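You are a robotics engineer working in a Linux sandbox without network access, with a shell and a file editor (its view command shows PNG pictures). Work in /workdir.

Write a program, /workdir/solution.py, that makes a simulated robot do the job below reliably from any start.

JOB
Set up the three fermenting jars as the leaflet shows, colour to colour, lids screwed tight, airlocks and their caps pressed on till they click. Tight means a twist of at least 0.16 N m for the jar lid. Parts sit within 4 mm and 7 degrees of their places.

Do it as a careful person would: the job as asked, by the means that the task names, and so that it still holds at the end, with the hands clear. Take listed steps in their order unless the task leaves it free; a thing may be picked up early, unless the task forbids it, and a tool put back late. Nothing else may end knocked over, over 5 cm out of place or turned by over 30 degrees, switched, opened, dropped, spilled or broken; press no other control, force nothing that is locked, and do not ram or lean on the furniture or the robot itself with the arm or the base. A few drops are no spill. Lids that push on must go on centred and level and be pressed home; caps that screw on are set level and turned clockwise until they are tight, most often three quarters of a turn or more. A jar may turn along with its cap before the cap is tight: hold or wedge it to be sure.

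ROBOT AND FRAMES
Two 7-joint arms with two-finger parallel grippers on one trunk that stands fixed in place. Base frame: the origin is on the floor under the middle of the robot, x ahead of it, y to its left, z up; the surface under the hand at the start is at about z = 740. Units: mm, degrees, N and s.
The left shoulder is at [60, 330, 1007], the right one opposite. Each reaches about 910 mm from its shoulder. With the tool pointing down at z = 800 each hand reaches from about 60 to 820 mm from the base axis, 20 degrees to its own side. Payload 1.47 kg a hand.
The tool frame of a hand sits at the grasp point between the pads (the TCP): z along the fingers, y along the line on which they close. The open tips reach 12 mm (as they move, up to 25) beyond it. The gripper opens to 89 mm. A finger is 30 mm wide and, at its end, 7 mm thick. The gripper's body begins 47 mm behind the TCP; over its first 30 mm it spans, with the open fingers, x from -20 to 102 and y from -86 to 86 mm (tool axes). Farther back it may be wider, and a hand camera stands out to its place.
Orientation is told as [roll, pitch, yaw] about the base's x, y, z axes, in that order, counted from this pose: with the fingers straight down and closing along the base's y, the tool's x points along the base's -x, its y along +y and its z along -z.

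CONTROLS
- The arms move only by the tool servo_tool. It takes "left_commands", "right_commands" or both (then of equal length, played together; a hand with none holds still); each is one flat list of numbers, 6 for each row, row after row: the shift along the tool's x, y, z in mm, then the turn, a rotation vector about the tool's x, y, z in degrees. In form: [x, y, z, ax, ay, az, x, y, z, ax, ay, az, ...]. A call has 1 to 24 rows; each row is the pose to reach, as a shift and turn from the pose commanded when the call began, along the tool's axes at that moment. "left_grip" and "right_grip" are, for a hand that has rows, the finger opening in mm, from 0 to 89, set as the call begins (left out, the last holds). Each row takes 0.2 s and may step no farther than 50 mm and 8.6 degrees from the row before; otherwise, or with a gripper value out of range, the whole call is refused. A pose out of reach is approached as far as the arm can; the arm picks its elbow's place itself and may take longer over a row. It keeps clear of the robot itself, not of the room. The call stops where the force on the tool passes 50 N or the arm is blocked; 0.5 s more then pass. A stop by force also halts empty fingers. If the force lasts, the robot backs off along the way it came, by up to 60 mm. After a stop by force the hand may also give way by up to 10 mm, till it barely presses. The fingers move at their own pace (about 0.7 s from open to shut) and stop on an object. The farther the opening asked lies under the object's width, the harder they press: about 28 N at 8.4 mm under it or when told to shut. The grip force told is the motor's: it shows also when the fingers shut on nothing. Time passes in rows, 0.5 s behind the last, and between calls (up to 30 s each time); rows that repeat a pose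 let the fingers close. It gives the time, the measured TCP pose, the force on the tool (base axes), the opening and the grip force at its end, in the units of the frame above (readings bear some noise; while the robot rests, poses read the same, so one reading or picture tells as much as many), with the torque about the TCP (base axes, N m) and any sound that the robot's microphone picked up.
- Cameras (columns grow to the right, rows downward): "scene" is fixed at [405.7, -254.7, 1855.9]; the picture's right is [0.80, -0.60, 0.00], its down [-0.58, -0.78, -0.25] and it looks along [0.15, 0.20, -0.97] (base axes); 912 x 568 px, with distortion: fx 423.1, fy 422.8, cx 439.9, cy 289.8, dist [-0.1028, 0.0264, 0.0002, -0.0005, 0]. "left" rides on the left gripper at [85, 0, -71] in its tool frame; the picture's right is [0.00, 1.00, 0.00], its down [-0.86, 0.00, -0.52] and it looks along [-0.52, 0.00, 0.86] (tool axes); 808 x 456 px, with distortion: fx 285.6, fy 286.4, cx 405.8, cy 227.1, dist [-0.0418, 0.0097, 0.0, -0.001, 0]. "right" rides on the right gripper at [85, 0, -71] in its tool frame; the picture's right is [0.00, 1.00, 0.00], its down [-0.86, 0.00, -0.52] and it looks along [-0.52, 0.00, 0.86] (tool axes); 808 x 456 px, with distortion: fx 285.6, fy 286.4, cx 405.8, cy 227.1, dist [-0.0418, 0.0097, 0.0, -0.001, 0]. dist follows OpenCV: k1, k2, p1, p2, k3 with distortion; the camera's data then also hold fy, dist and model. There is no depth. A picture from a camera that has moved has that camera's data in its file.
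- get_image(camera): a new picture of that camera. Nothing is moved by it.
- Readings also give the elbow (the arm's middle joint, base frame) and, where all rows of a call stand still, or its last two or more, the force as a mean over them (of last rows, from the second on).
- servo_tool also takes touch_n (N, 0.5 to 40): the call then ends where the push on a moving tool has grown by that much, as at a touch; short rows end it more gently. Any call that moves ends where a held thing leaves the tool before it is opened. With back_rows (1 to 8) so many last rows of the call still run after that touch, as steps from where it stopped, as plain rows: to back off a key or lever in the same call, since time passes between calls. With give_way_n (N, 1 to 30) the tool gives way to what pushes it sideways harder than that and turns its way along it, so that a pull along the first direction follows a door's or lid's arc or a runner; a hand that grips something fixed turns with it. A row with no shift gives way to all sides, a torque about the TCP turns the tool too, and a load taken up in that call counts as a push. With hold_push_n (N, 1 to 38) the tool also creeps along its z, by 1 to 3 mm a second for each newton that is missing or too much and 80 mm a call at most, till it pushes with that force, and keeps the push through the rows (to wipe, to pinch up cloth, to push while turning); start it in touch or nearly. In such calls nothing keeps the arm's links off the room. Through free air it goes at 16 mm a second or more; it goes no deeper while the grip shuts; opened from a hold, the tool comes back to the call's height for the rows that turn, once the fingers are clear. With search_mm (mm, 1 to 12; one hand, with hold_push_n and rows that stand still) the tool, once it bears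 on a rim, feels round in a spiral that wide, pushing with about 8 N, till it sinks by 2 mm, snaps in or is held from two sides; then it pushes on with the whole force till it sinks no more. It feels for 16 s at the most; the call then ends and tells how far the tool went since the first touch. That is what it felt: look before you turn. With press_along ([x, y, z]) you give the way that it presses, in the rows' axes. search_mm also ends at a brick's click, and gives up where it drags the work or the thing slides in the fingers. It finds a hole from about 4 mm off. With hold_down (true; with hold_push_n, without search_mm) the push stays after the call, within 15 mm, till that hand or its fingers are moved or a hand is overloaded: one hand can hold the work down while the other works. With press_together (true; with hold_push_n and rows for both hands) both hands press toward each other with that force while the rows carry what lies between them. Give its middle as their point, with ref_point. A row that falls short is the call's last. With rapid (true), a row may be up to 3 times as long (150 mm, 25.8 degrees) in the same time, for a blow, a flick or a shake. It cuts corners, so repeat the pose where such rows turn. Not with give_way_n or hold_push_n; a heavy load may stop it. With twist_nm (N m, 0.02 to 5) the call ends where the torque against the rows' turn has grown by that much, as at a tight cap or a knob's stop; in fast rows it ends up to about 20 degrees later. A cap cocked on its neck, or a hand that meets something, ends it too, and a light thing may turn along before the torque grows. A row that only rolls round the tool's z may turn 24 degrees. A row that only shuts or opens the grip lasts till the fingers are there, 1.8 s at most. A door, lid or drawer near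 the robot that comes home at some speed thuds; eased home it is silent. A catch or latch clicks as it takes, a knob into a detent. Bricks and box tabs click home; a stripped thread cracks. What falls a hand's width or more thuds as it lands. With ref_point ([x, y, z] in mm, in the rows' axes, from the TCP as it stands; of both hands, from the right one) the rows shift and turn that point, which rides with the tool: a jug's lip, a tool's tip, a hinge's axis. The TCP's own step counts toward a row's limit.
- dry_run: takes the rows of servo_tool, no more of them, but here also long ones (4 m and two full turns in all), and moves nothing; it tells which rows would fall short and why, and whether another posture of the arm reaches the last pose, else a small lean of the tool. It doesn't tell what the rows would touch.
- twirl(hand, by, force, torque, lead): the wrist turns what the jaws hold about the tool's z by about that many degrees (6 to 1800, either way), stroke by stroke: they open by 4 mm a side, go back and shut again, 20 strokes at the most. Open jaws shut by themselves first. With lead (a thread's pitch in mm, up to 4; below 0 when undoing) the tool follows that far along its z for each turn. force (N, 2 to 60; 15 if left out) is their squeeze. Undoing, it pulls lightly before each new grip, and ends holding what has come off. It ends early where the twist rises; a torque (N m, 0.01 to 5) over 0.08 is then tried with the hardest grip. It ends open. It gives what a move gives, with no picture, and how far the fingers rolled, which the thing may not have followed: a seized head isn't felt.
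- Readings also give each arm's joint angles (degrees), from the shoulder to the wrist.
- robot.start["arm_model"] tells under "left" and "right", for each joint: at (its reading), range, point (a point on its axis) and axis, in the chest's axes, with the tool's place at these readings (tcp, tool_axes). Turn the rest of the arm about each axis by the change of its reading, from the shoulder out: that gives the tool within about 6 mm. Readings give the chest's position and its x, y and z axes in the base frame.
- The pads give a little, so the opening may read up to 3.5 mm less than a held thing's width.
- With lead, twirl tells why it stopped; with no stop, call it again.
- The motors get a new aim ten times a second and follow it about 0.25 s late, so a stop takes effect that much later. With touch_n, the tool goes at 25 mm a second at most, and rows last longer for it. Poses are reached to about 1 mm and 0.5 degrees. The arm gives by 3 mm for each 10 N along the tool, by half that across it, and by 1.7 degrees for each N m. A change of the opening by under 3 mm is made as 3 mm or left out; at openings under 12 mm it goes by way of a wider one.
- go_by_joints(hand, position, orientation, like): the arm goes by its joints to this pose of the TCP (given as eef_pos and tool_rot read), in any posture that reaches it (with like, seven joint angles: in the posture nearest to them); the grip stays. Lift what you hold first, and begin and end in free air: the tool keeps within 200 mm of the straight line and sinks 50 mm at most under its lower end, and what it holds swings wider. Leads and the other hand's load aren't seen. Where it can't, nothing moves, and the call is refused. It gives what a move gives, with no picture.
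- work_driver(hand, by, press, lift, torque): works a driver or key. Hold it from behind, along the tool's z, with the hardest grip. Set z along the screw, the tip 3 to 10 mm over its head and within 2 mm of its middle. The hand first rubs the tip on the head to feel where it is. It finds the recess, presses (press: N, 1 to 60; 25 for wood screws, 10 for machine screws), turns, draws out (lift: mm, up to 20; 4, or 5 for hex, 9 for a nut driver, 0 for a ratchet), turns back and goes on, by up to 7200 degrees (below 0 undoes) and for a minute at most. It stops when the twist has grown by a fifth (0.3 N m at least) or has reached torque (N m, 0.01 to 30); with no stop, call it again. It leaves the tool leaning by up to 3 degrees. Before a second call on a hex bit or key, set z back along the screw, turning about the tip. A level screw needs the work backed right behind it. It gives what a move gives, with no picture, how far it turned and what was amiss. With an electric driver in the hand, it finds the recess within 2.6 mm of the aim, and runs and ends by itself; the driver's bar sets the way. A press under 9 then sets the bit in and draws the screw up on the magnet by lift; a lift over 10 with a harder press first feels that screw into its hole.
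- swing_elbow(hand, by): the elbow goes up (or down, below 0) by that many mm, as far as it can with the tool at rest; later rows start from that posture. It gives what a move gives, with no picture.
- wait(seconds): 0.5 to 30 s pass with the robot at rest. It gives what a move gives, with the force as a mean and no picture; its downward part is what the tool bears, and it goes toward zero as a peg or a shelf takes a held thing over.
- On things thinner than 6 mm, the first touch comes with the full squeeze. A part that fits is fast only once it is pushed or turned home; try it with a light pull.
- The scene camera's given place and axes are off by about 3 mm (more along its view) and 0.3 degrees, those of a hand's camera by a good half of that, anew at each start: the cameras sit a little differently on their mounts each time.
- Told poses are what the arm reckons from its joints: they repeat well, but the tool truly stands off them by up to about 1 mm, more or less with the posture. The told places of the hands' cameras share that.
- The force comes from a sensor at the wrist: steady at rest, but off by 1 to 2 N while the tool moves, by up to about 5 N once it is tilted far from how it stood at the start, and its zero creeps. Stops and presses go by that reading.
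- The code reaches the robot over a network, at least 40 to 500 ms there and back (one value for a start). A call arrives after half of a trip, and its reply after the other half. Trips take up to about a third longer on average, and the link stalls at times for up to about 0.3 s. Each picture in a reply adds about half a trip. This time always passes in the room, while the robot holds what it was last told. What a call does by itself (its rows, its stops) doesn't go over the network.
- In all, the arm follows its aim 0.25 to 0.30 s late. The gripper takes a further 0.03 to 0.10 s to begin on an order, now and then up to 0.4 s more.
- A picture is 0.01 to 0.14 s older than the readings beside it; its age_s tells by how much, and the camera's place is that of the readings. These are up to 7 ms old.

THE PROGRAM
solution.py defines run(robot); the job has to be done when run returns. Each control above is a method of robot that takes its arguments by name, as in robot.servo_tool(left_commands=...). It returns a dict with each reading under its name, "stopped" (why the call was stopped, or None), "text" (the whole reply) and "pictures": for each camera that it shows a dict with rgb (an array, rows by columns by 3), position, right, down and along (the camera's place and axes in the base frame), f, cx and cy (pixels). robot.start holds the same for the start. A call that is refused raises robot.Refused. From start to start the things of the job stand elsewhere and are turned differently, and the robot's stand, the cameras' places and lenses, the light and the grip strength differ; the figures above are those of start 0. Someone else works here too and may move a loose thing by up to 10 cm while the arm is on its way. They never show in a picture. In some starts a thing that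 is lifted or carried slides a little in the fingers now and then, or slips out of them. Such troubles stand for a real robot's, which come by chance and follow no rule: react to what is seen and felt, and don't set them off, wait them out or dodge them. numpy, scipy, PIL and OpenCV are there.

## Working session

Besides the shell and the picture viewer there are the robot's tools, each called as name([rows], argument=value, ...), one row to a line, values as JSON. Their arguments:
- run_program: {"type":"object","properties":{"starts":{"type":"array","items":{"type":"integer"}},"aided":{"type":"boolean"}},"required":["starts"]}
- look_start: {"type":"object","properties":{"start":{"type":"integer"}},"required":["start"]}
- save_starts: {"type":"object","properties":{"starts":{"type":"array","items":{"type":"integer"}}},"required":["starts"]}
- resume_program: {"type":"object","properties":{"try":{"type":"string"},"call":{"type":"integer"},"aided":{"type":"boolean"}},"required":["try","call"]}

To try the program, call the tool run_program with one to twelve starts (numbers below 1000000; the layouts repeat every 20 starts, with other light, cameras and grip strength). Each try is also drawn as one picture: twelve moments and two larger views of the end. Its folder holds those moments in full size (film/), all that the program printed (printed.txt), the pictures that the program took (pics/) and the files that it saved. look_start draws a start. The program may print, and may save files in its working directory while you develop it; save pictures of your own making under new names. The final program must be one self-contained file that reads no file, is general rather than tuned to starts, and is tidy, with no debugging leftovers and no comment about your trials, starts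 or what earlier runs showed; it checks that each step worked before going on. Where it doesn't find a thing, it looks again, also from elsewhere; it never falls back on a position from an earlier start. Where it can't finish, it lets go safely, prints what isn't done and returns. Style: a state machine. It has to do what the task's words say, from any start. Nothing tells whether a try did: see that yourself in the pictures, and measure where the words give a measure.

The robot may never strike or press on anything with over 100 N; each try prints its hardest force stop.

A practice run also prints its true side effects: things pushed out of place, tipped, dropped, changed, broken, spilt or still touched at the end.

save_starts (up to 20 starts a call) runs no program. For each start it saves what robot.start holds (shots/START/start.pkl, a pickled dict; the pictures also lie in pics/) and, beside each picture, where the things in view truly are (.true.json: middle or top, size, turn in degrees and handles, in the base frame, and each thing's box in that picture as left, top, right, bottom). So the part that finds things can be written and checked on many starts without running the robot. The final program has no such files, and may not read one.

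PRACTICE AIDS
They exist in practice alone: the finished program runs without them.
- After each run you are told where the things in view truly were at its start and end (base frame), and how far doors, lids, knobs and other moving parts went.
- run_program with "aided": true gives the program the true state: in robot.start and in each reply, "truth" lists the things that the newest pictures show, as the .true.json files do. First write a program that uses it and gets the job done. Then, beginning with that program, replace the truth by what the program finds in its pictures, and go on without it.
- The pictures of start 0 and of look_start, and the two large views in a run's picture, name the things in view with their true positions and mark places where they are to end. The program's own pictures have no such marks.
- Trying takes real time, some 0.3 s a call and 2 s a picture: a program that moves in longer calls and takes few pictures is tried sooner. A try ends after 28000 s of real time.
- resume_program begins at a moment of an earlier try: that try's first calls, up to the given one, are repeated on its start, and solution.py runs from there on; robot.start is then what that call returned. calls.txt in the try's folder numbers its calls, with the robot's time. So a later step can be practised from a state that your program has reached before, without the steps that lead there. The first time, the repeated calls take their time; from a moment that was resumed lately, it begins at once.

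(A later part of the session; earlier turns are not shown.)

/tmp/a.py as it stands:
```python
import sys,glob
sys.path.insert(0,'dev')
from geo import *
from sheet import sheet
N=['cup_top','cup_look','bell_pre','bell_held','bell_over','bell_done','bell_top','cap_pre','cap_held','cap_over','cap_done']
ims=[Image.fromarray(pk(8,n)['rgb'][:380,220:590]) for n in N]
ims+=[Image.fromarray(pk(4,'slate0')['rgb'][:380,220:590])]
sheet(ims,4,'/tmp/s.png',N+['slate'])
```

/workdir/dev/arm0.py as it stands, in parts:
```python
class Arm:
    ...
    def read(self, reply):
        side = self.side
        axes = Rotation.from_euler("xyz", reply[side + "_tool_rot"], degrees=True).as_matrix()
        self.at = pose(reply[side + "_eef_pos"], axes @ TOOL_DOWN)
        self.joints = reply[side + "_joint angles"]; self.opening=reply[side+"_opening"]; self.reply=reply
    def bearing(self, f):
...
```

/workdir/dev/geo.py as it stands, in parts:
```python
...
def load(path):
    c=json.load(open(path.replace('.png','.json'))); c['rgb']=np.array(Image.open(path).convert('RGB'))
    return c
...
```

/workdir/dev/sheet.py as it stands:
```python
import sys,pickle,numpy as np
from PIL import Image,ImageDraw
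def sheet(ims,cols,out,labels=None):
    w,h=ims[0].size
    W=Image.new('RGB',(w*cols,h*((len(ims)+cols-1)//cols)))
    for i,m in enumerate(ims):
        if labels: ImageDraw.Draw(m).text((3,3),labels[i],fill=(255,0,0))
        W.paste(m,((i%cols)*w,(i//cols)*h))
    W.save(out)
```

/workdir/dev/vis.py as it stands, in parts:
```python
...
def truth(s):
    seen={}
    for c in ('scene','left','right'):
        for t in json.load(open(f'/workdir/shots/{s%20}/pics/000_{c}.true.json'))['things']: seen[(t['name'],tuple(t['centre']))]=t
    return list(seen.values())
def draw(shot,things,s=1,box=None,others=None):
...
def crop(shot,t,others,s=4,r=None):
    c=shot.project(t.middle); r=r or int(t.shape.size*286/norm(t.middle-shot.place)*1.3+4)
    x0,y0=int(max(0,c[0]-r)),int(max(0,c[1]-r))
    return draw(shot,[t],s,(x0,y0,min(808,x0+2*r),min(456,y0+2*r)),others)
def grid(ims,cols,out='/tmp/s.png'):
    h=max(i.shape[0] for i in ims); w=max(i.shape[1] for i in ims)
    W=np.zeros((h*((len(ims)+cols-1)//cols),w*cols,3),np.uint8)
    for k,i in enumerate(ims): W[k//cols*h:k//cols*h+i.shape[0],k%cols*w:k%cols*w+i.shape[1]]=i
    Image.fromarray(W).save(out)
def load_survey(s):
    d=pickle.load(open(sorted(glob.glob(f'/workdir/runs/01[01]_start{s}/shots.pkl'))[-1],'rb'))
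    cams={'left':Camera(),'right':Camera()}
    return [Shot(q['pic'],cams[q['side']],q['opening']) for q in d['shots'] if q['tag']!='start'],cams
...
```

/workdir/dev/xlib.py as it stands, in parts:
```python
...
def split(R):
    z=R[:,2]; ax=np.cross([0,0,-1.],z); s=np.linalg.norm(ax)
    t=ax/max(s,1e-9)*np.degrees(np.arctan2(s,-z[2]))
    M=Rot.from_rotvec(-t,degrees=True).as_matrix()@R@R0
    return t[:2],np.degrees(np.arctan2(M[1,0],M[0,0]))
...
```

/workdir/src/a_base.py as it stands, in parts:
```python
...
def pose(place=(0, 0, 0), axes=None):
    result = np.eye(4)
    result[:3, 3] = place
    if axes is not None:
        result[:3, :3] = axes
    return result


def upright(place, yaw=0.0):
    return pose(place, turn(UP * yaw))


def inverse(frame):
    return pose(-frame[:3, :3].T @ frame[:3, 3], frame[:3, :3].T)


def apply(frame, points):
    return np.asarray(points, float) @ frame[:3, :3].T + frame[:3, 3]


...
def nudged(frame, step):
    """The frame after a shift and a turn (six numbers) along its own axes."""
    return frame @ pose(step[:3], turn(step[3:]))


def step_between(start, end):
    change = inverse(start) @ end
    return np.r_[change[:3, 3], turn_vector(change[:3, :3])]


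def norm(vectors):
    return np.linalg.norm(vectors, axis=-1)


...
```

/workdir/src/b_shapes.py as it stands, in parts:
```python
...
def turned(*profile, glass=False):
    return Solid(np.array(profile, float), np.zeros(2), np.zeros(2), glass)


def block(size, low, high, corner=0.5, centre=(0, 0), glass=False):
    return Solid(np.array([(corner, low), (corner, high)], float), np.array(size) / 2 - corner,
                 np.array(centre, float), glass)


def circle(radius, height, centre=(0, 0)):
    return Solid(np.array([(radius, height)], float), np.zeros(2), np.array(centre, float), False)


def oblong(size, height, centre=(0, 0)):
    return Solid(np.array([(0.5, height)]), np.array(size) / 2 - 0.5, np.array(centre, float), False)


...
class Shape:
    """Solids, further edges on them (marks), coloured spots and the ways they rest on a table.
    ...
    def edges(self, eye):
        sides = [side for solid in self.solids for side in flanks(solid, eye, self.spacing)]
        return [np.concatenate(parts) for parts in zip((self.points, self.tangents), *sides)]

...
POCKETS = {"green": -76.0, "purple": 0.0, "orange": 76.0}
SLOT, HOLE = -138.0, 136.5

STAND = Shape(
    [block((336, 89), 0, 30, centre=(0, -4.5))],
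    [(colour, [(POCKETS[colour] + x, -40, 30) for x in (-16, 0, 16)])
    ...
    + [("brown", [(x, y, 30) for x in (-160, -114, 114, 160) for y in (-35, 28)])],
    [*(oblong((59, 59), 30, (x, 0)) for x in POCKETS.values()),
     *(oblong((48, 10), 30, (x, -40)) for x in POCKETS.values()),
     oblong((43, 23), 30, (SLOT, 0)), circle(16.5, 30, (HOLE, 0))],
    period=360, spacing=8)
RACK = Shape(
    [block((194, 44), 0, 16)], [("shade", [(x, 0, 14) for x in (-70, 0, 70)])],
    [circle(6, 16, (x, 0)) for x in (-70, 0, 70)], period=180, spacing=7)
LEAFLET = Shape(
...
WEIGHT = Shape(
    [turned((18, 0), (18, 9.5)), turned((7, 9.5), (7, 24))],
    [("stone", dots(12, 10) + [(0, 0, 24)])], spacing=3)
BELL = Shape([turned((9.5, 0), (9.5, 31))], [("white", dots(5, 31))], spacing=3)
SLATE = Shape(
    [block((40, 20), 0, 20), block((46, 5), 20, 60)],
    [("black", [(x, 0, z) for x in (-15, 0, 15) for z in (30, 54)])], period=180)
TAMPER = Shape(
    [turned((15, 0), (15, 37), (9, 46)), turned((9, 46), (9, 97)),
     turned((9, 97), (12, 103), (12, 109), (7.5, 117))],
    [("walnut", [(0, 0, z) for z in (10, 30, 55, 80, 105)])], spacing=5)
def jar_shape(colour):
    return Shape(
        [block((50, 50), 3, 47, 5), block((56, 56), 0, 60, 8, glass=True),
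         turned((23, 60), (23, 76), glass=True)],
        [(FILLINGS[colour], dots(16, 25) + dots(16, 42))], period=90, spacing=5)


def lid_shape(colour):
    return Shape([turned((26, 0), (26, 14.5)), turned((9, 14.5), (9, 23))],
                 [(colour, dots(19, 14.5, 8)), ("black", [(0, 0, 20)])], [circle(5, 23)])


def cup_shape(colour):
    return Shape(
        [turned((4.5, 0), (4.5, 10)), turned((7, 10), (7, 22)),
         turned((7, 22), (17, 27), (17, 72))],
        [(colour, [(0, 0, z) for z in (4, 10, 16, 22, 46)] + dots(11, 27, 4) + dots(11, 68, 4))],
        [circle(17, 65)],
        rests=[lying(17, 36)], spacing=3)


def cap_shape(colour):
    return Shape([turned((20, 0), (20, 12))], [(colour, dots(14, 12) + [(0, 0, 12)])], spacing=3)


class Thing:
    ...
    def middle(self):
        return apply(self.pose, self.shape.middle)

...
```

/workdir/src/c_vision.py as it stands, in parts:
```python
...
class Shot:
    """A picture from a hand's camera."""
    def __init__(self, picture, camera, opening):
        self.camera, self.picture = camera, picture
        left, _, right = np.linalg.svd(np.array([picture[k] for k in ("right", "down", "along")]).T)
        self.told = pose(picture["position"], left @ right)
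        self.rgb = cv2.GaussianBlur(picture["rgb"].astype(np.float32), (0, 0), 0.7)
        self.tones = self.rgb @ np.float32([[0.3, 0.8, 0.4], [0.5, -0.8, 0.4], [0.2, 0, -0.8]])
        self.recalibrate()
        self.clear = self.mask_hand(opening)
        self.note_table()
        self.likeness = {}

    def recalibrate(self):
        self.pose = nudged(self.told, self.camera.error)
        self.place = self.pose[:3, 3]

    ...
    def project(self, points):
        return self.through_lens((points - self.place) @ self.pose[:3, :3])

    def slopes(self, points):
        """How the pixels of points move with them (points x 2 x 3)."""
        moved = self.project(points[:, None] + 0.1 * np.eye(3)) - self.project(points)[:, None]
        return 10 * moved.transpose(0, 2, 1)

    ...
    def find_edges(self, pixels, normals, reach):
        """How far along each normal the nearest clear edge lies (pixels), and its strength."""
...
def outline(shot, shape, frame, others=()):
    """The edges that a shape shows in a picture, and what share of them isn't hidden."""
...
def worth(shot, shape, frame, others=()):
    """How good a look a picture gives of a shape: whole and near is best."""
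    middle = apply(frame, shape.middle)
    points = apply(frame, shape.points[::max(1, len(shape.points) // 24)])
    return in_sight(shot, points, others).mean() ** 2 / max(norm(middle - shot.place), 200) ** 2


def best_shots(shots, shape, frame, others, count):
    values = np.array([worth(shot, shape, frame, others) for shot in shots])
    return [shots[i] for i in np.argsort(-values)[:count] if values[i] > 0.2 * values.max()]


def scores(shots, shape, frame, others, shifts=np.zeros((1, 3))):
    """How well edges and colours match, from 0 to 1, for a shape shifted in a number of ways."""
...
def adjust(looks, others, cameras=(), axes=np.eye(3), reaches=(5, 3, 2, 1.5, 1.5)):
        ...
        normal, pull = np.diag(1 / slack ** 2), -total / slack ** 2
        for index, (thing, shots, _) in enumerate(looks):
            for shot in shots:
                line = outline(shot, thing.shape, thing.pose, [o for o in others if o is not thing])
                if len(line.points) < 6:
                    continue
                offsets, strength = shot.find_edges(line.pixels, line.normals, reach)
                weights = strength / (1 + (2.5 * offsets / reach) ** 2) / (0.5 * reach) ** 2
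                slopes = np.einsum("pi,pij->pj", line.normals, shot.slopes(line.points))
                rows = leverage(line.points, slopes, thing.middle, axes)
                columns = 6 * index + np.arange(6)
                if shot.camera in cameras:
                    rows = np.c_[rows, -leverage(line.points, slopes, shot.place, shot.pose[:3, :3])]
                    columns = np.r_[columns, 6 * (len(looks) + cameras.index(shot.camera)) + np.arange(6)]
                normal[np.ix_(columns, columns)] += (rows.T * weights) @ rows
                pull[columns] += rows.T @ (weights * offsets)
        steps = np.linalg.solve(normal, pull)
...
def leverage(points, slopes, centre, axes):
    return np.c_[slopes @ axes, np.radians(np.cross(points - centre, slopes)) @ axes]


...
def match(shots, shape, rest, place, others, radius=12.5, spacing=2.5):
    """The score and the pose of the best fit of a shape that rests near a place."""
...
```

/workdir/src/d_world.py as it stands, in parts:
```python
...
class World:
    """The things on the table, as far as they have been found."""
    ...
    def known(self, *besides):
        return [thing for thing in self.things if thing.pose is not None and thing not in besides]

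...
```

```bash
cd /workdir; cat > dev/dims.py <<'E'
exec(open('/workdir/dev/vis.py').read())
P0={
'stand':dict(L=336,W=89,cy=-4.5,h=30,pk=59,pitch=76,ly=-40,lw=48,lh=10,sx=-138,sw=43,sh=23,sy=0,hx=136.5,hr=16.5,hy=0),
'weight':dict(r=18,z0=0,h=9.5,kr=7,kh=24),'bell':dict(r=9.5,h=31),'cap':dict(r=20,h=12),
'lid':dict(r=26,h=14.5,gr=9,gh=23,hr=5),
'airlock':dict(r0=4.5,z1=10,r1=7,z2=22,r=17,z3=27,z4=65,z5=72),
'jar':dict(v=50,v0=3,v1=47,vc=5,g=56,g1=60,gc=8,nr=23,nh=76),
'slate':dict(fx=40,fy=20,fh=20,px=46,py=5,p0=20,ph=60),
'tamper':dict(r=15,z1=37,sr=9,z2=46,z3=97,kr=12,z4=103,z5=109,tr=7.5,z6=117),
'rack':dict(L=194,W=44,h=16,r=6,p=70)}
def make(k,p):
    class A: pass
    a=A(); a.__dict__.update(p); S=lambda so,ma=(),sp=4:Shape(so,[],ma,spacing=sp)
    if k=='stand': return S([block((a.L,a.W),0,a.h,centre=(0,a.cy))],[oblong((a.pk,a.pk),a.h,(x*a.pitch,0)) for x in(-1,0,1)]+[oblong((a.lw,a.lh),a.h,(x*a.pitch,a.ly)) for x in(-1,0,1)]+[oblong((a.sw,a.sh),a.h,(a.sx,a.sy)),circle(a.hr,a.h,(a.hx,a.hy))],8.13)
    if k=='weight': return S([turned((a.r,a.z0),(a.r,a.h)),turned((a.kr,a.h),(a.kr,a.kh))],(),3.07)
    if k in('bell','cap'): return S([turned((a.r,0),(a.r,a.h))],(),3.07)
    if k=='lid': return S([turned((a.r,0),(a.r,a.h)),turned((a.gr,a.h),(a.gr,a.gh))],[circle(a.hr,a.gh)],4.07)
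    if k=='airlock': return S([turned((a.r0,0),(a.r0,a.z1)),turned((a.r1,a.z1),(a.r1,a.z2)),turned((a.r1,a.z2),(a.r,a.z3),(a.r,a.z5))],[circle(a.r,a.z4)],3.07)
    if k=='jar': return S([block((a.v,a.v),a.v0,a.v1,a.vc),block((a.g,a.g),0,a.g1,a.gc,glass=True),turned((a.nr,a.g1),(a.nr,a.nh),glass=True)],(),5.07)
    if k=='slate': return S([block((a.fx,a.fy),0,a.fh),block((a.px,a.py),a.p0,a.ph)],(),4.07)
    if k=='tamper': return S([turned((a.r,0),(a.r,a.z1),(a.sr,a.z2)),turned((a.sr,a.z2),(a.sr,a.z3)),turned((a.sr,a.z3),(a.kr,a.z4),(a.kr,a.z5),(a.tr,a.z6))],(),5.07)
    if k=='rack': return S([block((a.L,a.W),0,a.h)],[circle(a.r,a.h,(x*a.p,0)) for x in(-1,0,1)],7.07)
keys=[(k,n) for k in P0 for n in P0[k]]; th0=np.array([P0[k][n] for k,n in keys],float); th=th0.copy()
def params(th,k): return {n:v for (kk,n),v in zip(keys,th) if kk==k}
data=[]
for s in range(10):
    shots,cams=load_survey(s); P=pickle.load(open(f'/tmp/w{s}.pkl','rb')); cams['left'].error,cams['right'].error=P[1:]
    if s==0:
        for f in glob.glob('/workdir/runs/004*/x_*.pkl'):
            q=pickle.load(open(f,'rb')); side=min(cams,key=lambda h:norm(np.subtract(q['read'][h+'_eef_pos'],q['pic']['position'])))
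            shots.append(Shot(q['pic'],cams[side],q['read'][side+'_opening']))
    for sh in shots: sh.recalibrate(); sh.rgb=None
    w=World()
    for t,p in zip(w.things,P[0]): t.pose=p
    data.append((w,shots,list(cams.values())))
for it,reach in enumerate((2,2,1.5,1.5,1.5,1.2,1.2)):
    SH={k:make(k,params(th,k)) for k in P0}; DS=[make(k,params(th+1e-3*np.eye(len(th))[i],k)) for i,(k,n) in enumerate(keys)]
    NG=np.eye(len(th))/4; BG=-(th-th0)/4; back=[]; rms=[]
    for w,shots,cams in data:
        T=w.known(w.leaflet); n=6*len(T)+12; G=len(th)
        for t in T: t.shape=SH[t.name.split()[-1]]
        sl=np.concatenate([ON_TABLE]*len(T)+[MOUNT_SLACK]*2)
        N=np.diag(np.r_[1/sl**2,np.zeros(G)]); B=np.zeros(n+G); B[n-12:n]=-np.r_[cams[0].error,cams[1].error]/sl[-12:]**2
        for i,t in enumerate(T):
            k=t.name.split()[-1]; idx=[j for j,kk in enumerate(keys) if kk[0]==k]
            for sh in shots:
                if norm(t.middle-sh.place)>350 or worth(sh,t.shape,t.pose)<1e-6: continue
                L=outline(sh,t.shape,t.pose,w.known(t))
                if len(L.points)<10: continue
                eye=apply(inverse(t.pose),sh.place); E0=t.shape.edges(eye)[0]
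                sel=norm(apply(t.pose,E0)[None]-L.points[:,None]).argmin(1)
                off,st=sh.find_edges(L.pixels,L.normals,reach); W=st/(1+(2.5*off/reach)**2)/(0.5*reach)**2
                g=np.einsum('pi,pij->pj',L.normals,sh.slopes(L.points)); cols=[]
                for j in idx:
                    E1=DS[j].edges(eye)[0]
                    cols.append(np.sum(g*((E1-E0)[sel]@t.pose[:3,:3].T),1)*1e3 if E1.shape==E0.shape else np.zeros(len(g)))
                R=np.c_[leverage(L.points,g,t.middle,np.eye(3)),-leverage(L.points,g,sh.place,sh.pose[:3,:3]),np.array(cols).T]
                c=np.r_[6*i+np.arange(6),n-12+6*cams.index(sh.camera)+np.arange(6),n+np.array(idx)]
                N[np.ix_(c,c)]+=(R.T*W)@R; B[c]+=R.T@(W*off); rms+=list(abs(off[st>0.5]))
        X=np.linalg.solve(N[:n,:n],np.c_[N[:n,n:],B[:n]]); NG+=N[n:,n:]-N[n:,:n]@X[:,:-1]; BG+=B[n:]-N[n:,:n]@X[:,-1]; back.append((T,X))
    d=np.linalg.solve(NG,BG); th+=d
    for (w,shots,cams),(T,X) in zip(data,back):
        st=(X[:,-1]-X[:,:-1]@d).reshape(-1,6)
        for t,q in zip(T,st): ab=pose(t.middle); t.pose=nudged(ab,q)@inverse(ab)@t.pose
        for c,q in zip(cams,st[-2:]): c.error=c.error+q
        for sh in shots: sh.recalibrate()
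    print(it,np.median(rms),abs(d).max())
for k in P0: print(k,{n:round(float(v),1) for n,v in params(th,k).items()})
print(np.mean([c.error for _,_,cs in data for c in cs],0),np.std([c.error for _,_,cs in data for c in cs],0))
for s,(w,_,_) in enumerate(data):
    T=truth(s); E=[]
    for t in w.known(w.leaflet):
        near=min(T,key=lambda q:norm(t.middle[:2]-q['centre'][:2])); d=t.middle[:2]-near['centre'][:2]
        if norm(d)<10: E.append(d)
    print(s,np.mean(E,0),np.sort(norm(np.array(E))).round(1))
E
export OMP_NUM_THREADS=1; time python dev/dims.py
```

```text
0 0.662501648068428 1.224111860556248
1 0.5323472190648317 0.8078206709092585
2 0.46848853677511215 0.5563926271616187
3 0.45501139387488365 0.498680321274937
4 0.4463996384292841 0.4058813607169941
5 0.42354962527751905 0.44914893948361295
6 0.4151344515383242 0.2769384750649919
stand {'L': 333.6, 'W': 88.2, 'cy': -4.9, 'h': 29.3, 'pk': 58.3, 'pitch': 75.8, 'ly': -40.1, 'lw': 48.1, 'lh': 10.1, 'sx': -137.7, 'sw': 41.9, 'sh': 22.2, 'sy': -0.1, 'hx': 136.1, 'hr': 16.7, 'hy': 0.1}
weight {'r': 17.9, 'z0': 1.8, 'h': 8.9, 'kr': 6.8, 'kh': 23.5}
bell {'r': 9.4, 'h': 30.2}
cap {'r': 19.6, 'h': 11.4}
lid {'r': 26.0, 'h': 14.8, 'gr': 9.0, 'gh': 22.3, 'hr': 4.8}
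airlock {'r0': 4.1, 'z1': 9.8, 'r1': 6.7, 'z2': 21.6, 'r': 16.7, 'z3': 26.5, 'z4': 63.5, 'z5': 71.6}
jar {'v': 50.0, 'v0': 6.1, 'v1': 45.8, 'vc': 4.3, 'g': 55.2, 'g1': 59.7, 'gc': 9.3, 'nr': 22.9, 'nh': 76.0}
slate {'fx': 39.1, 'fy': 19.2, 'fh': 21.4, 'px': 45.5, 'py': 5.7, 'p0': 22.6, 'ph': 59.4}
tamper {'r': 14.7, 'z1': 35.4, 'sr': 8.9, 'z2': 45.9, 'z3': 97.7, 'kr': 12.0, 'z4': 103.8, 'z5': 110.3, 'tr': 8.0, 'z6': 117.0}
rack {'L': 194.6, 'W': 43.1, 'h': 15.3, 'r': 5.2, 'p': 70.1}
[-0.02  0.54 -0.14 -0.05  0.    0.02] [0.94 1.04 1.88 0.14 0.12 0.08]
0 [ 0.42 -0.33] [0.3 0.4 0.4 0.4 0.4 0.5 0.5 0.8 0.8 0.8 0.8 0.9 1.  1.1 1.1 1.4]
1 [-0.13  0.13] [0.2 0.3 0.3 0.5 0.6 0.6 0.6 0.7 0.8 0.8 1.  1.1 1.4 1.6 2.2 2.3]
2 [0.02 0.09] [0.2 0.4 0.4 0.4 0.4 0.5 0.6 0.7 0.8 0.8 0.9 0.9 1.  1.  1.1 1.3]
3 [-0.11 -1.23] [0.2 0.5 0.6 0.8 0.9 1.3 1.4 1.5 1.6 1.7 2.2 2.2 2.2 2.4 2.6 2.6]
4 [0.12 0.63] [0.8 0.9 1.  1.3 1.5 1.5 1.6 1.6 1.8 1.9 2.  2.  2.1 2.3 3. ]
5 [0.54 0.93] [0.4 0.7 0.8 0.8 1.  1.  1.1 1.1 1.2 1.3 1.3 1.3 1.4 1.5 1.7 1.9]
6 [ 0.06 -0.76] [0.3 0.4 0.7 0.8 0.8 0.8 0.9 0.9 1.  1.  1.1 1.1 1.1 1.2 2.6 2.7]
7 [ 0.45 -0.1 ] [0.2 0.4 0.4 0.5 0.5 0.6 0.6 0.7 0.7 0.7 0.8 0.9 1.  1.2 1.5 3.2]
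8 [-0.15 -0.5 ] [0.2 0.3 0.3 0.6 0.6 0.7 0.7 0.8 0.9 1.  1.1 1.5 1.6 1.7 1.8 1.8]
9 [0.11 0.44] [0.2 0.3 0.3 0.3 0.3 0.4 0.4 0.6 0.6 0.7 0.7 0.9 0.9 1.  3. ]
real	0m26.139s
user	0m25.362s
sys	0m0.748s
```

```bash
cd /workdir; python - <<'E'
s=open('src/b_shapes.py').read()
for a,b in [("SLOT, HOLE = -138.0, 136.5","SLOT, HOLE = -138.0, 136.3"),("block((336, 89), 0, 30, centre=(0, -4.5))","block((334, 88.3), 0, 29.5, centre=(0, -4.9))"),
("oblong((59, 59), 30,","oblong((58.4, 58.4), 29.5,"),("oblong((48, 10), 30, (x, -40))","oblong((48, 10), 29.8, (x, -40))"),("oblong((43, 23), 30, (SLOT, 0)), circle(16.5, 30,","oblong((42, 22.2), 29.5, (SLOT, 0)), circle(16.7, 29.5,"),
("block((194, 44), 0, 16)","block((194.5, 43.2), 0, 15.5)"),("circle(6, 16,","circle(5.2, 15.5,"),
("[turned((18, 0), (18, 9.5)), turned((7, 9.5), (7, 24))]","[turned((18, 1.5), (18, 9)), turned((6.9, 9), (6.9, 23.7))]"),
("turned((9.5, 0), (9.5, 31))","turned((9.4, 0), (9.4, 30.3))"),("turned((20, 0), (20, 12))","turned((19.7, 0), (19.7, 11.5))"),
("turned((26, 0), (26, 14.5)), turned((9, 14.5), (9, 23))","turned((26, 0), (26, 14.8)), turned((9, 14.8), (9, 22.5))"),("circle(5, 23)","circle(4.8, 22.5)"),
("turned((4.5, 0), (4.5, 10)), turned((7, 10), (7, 22)),","turned((4.2, 0), (4.2, 10)), turned((6.8, 10), (6.8, 21.8)),"),("turned((7, 22), (17, 27), (17, 72))","turned((6.8, 21.8), (16.8, 26.7), (16.8, 71.8))"),("circle(17, 65)","circle(16.8, 64)"),
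("block((50, 50), 3, 47, 5), block((56, 56), 0, 60, 8, glass=True)","block((50, 50), 6, 46, 4.3), block((55.4, 55.4), 0, 60, 9, glass=True)"),
("block((40, 20), 0, 20), block((46, 5), 20, 60)","block((39.3, 19.4), 0, 21.8), block((45.6, 5.7), 22.3, 59.6)"),
("turned((15, 0), (15, 37), (9, 46)), turned((9, 46), (9, 97)),","turned((14.8, 0), (14.8, 35.5), (9, 46)), turned((9, 46), (9, 97.7)),"),("turned((9, 97), (12, 103), (12, 109), (7.5, 117))","turned((9, 97.7), (12, 104), (12, 110.3), (8, 117))")]:
    assert a in s,a; s=s.replace(a,b)
open('src/b_shapes.py','w').write(s)
E
cat > /tmp/u.py <<'E'
exec(open('/workdir/dev/vis.py').read())
def solve(w,shots,cams,mode):
    T=w.known(w.leaflet); nT=6*len(T); cols={'mount':6,'lens':4}
    n=nT+12+8+6*len(shots); tot=np.zeros(n); tot[nT:nT+12]=np.r_[cams[0].error,cams[1].error]
    sl=np.r_[np.tile(ON_TABLE,len(T)),MOUNT_SLACK,MOUNT_SLACK,np.tile([3,3,3,0.02] if 'lens' in mode else [1e-5]*4,2),np.tile([.6,.6,.6,.1,.1,.1] if 'shot' in mode else [1e-5]*6,len(shots))]
    for reach in (3,2,2,1.5,1.5,1.5,1.5):
        N=np.diag(1/sl**2); B=-tot/sl**2; rms=[]
        for j,sh in enumerate(shots):
            ci=cams.index(sh.camera); p=sh.picture
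            for i,t in enumerate(T):
                L=outline(sh,t.shape,t.pose,w.known(t))
                if len(L.points)<10: continue
                off,st=sh.find_edges(L.pixels,L.normals,reach); W=st/(1+(2.5*off/reach)**2)/(0.5*reach)**2
                g=np.einsum('pi,pij->pj',L.normals,sh.slopes(L.points)); rad=(L.pixels-[p['cx'],p['cy']]); rn=np.sum(rad*L.normals,1)
                R=np.c_[leverage(L.points,g,t.middle,np.eye(3)),-leverage(L.points,g,sh.place,sh.pose[:3,:3]),rn/p['f'],L.normals,rn*np.sum(rad**2,1)/p['f']**2,-leverage(L.points,g,sh.place,np.eye(3))]
                c=np.r_[6*i+np.arange(6),nT+6*ci+np.arange(6),nT+12+4*ci+np.arange(4),nT+20+6*j+np.arange(6)]
                N[np.ix_(c,c)]+=(R.T*W)@R; B[c]+=R.T@(W*off)
                if 'jar' not in t.name: rms+=list(abs(off[st>0.7]))
        d=np.linalg.solve(N,B); tot+=d
        for t,q in zip(T,d[:nT].reshape(-1,6)): ab=pose(t.middle); t.pose=nudged(ab,q)@inverse(ab)@t.pose
        for ci,c in enumerate(cams): c.error=tot[nT+6*ci:nT+6*ci+6].copy()
        for j,sh in enumerate(shots):
            ci=cams.index(sh.camera); q=d[nT+12+4*ci:][:4]; p=sh.picture; p['f']+=q[0]; p['fy']+=q[0]; p['cx']+=q[1]; p['cy']+=q[2]; p['dist']=list(p['dist']); p['dist'][0]+=q[3]
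            ab=pose(sh.place); sh.told=nudged(ab,d[nT+20+6*j:][:6])@inverse(ab)@sh.told; sh.recalibrate()
    return np.median(rms),tot[nT:nT+12],tot[nT+12:nT+20],tot[nT+20:].reshape(-1,6)
for s in map(int,sys.argv[1:]):
  for mode in ('','lens','shot','lens shot'):
    shots,cams=load_survey(s); P=pickle.load(open(f'/tmp/w{s}.pkl','rb')); cams['left'].error,cams['right'].error=P[1:]
    for sh in shots: sh.recalibrate()
    w=World()
    for t,p in zip(w.things,P[0]): t.pose=p
    r=solve(w,shots,list(cams.values()),mode); E=[]
    for t in w.known(w.leaflet):
        near=min(truth(s),key=lambda q:norm(t.middle[:2]-q['centre'][:2])); d=t.middle[:2]-near['centre'][:2]
        if norm(d)<10: E.append(norm(d))
    print(s,mode,round(r[0],3),r[1],r[2],'err',np.median(E).round(2),np.max(E).round(1))
    if mode=='lens shot' and s==3: print(r[3])
E
export OMP_NUM_THREADS=1; (python /tmp/u.py 3 0 > /tmp/o1 &  python /tmp/u.py 4 6 >/tmp/o2; wait); cat /tmp/o1 /tmp/o2
```

```text
3  0.396 [-2.13 -1.31 -1.67  0.02  0.04 -0.03  0.09  0.15  0.86 -0.24 -0.01  0.06] [-0. -0.  0.  0. -0. -0. -0.  0.] err 1.36 2.3
3 lens 0.381 [-2.41 -1.08 -1.36  0.08  0.01 -0.01 -0.87  0.09  1.41 -0.17 -0.05  0.09] [-0.7  -0.39 -0.09  0.   -0.54 -1.05 -0.39 -0.  ] err 1.38 2.2
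3 shot 0.305 [-2.09 -1.46 -2.5  -0.06  0.   -0.01 -0.09  0.1  -0.07 -0.26  0.04  0.04] [ 0. -0. -0.  0.  0. -0. -0. -0.] err 0.9 1.9
3 lens shot 0.303 [-2.19 -1.47 -2.44 -0.05  0.   -0.01 -0.48 -0.12 -0.38 -0.28  0.01  0.05] [-0.06 -0.12 -0.07  0.    0.47 -0.52 -0.11 -0.  ] err 0.92 2.2
[[-0.04  0.89  1.04  0.1  -0.08  0.01]
 [ 0.15  0.32 -0.55  0.13  0.01 -0.01]
 [ 0.22  0.56  0.    0.04 -0.05  0.02]
 [ 0.02  1.32  0.36  0.08 -0.04  0.01]
 [ 0.16  0.38  0.43  0.05 -0.01 -0.02]
 [ 0.52  0.58 -0.34  0.04  0.04  0.01]
 [ 0.14  0.67 -0.27  0.02 -0.03 -0.03]
 [ 0.38  0.51 -0.45  0.06 -0.    0.02]
 [-0.01 -0.63  0.15 -0.06 -0.01 -0.02]
 [-0.39 -0.51 -0.17 -0.02 -0.   -0.02]
 [-0.11 -0.98 -0.12  0.07 -0.02 -0.02]
 [ 0.11 -1.12  0.75 -0.04 -0.   -0.04]
 [-0.06 -0.45  0.24 -0.05  0.01  0.02]
 [-0.42 -0.28 -0.14 -0.02  0.    0.03]
 [-0.63 -0.61 -0.54  0.04  0.04  0.02]
 [-0.06 -0.68 -0.13  0.02  0.02  0.01]]
0  0.346 [ 0.77  1.24 -0.43 -0.05  0.03 -0.13  0.36  2.34  0.42  0.03 -0.    0.02] [ 0. -0. -0. -0.  0. -0. -0.  0.] err 0.64 0.9
0 lens 0.34 [ 0.6   1.15 -0.59 -0.03  0.   -0.12  0.06  2.2  -0.1   0.05 -0.04  0.03] [ 0.2  -0.31 -0.21 -0.    0.59 -0.47 -0.25 -0.  ] err 0.65 0.9
0 shot 0.287 [ 0.7   1.53 -1.2  -0.04  0.01 -0.1   0.41  2.15 -0.24 -0.04  0.01  0.04] [ 0. -0. -0. -0.  0. -0. -0.  0.] err 0.8 1.5
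0 lens shot 0.281 [ 0.42  1.47 -1.55 -0.08 -0.01 -0.09  0.1   1.95 -0.34 -0.01 -0.01  0.05] [ 0.42 -0.4   0.17 -0.    0.18 -0.41 -0.3  -0.  ] err 0.78 1.7
4  0.462 [-0.14  0.19 -0.81 -0.25  0.08  0.19 -1.51 -0.6  -1.52 -0.31 -0.24 -0.  ] [ 0. -0. -0. -0.  0.  0. -0.  0.] err 1.4 2.1
4 lens 0.439 [-0.34 -0.11  0.37 -0.04  0.02  0.2   0.03 -1.66 -3.62 -0.31 -0.15 -0.07] [-0.78 -0.49 -1.35 -0.    1.98  1.79 -1.05  0.  ] err 1.45 2.3
4 shot 0.266 [ 0.31  1.14 -0.88 -0.06  0.01  0.16 -2.13 -0.38 -1.35 -0.27 -0.17 -0.  ] [ 0. -0. -0.  0.  0. -0. -0. -0.] err 0.73 1.6
4 lens shot 0.263 [ 0.05  0.91 -1.69 -0.12 -0.01  0.17 -2.22 -0.55 -1.37 -0.26 -0.17 -0.  ] [ 0.82 -0.35  0.07  0.    0.11 -0.13 -0.24 -0.  ] err 0.69 1.4
6  0.342 [-0.08  1.29  4.96  0.13  0.12 -0.04  0.46 -0.68 -4.25 -0.09  0.15 -0.15] [ 0. -0.  0.  0. -0. -0. -0.  0.] err 0.95 1.4
6 lens 0.334 [-0.5   1.13  3.97  0.05  0.1  -0.02  0.1  -0.92 -3.26  0.07  0.13 -0.12] [ 0.9  -0.52  0.23  0.   -0.87 -0.45 -1.01 -0.  ] err 0.98 1.4
6 shot 0.272 [-0.14  0.99  4.2   0.06  0.11 -0.03  0.54 -0.55 -4.8  -0.1   0.14 -0.15] [ 0. -0. -0.  0.  0. -0. -0. -0.] err 0.78 1.3
6 lens shot 0.275 [-0.29  0.64  2.39 -0.1   0.1  -0.04  0.3  -0.52 -4.86 -0.13  0.12 -0.14] [ 1.88 -0.2   0.39 -0.    0.19 -0.32  0.22 -0.  ] err 0.71 1.2
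```

```bash
cd /workdir; cat > /tmp/u.py <<'E'
exec(open('/workdir/dev/vis.py').read())
ims=[]
for s in (4,9,1,8):
  shots,cams=load_survey(s); P=pickle.load(open(f'/tmp/w{s}.pkl','rb')); cams['left'].error,cams['right'].error=P[1:]
  for sh in shots: sh.recalibrate()
  for q in truth(s):
    if q['name'] in('carrot jar',):
      t=Thing('x',jar_shape('orange'))
      t.pose=upright((*q['centre'][:2],740),q['yaw'])
      B=best_shots(shots,t.shape,t.pose,[],3); print(s,q['name'],scores(B,t.shape,t.pose,[]),len(B))
      sc,f=match(shots,t.shape,np.eye(4),t.pose[:3,3],[]); print(sc,step_between(t.pose,f))
      for sh in B[:2]:
        cc=sh.project(t.middle); r=int(60*286/norm(t.middle-sh.place)); x0,y0=int(max(0,cc[0]-r)),int(max(0,cc[1]-r)); bx=(x0,y0,x0+2*r,y0+2*r)
        ims.append(cv2.resize(draw(sh,[],4,bx),(300,300))); ims.append(cv2.resize(draw(sh,[t],4,bx),(300,300)))
grid(ims,4)
a=np.array(Image.open('/tmp/s.png')); b=np.array(Image.open('shots/3/pics/000_scene.png').convert('RGB'))[:,250:850]
grid([a,b],2); Image.open('/tmp/s.png').crop((0,0,1800,1200)).save('/tmp/s.png')
E
python /tmp/u.py 0
```

```text
4 carrot jar [0.42] 3
0.40578790554128563 [  0.87  -1.03   0.     0.    -0.   -90.32]
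9 carrot jar [0.44] 3
0.4255147730483946 [-0.19  0.58  0.    0.   -0.   89.5 ]
1 carrot jar [0.31] 3
0.3001298125771215 [  -0.18   -0.19    0.     -0.     -0.   -179.22]
8 carrot jar [0.39] 3
0.38988074301048614 [ 0.85 -1.12 -0.    0.    0.   90.03]
```

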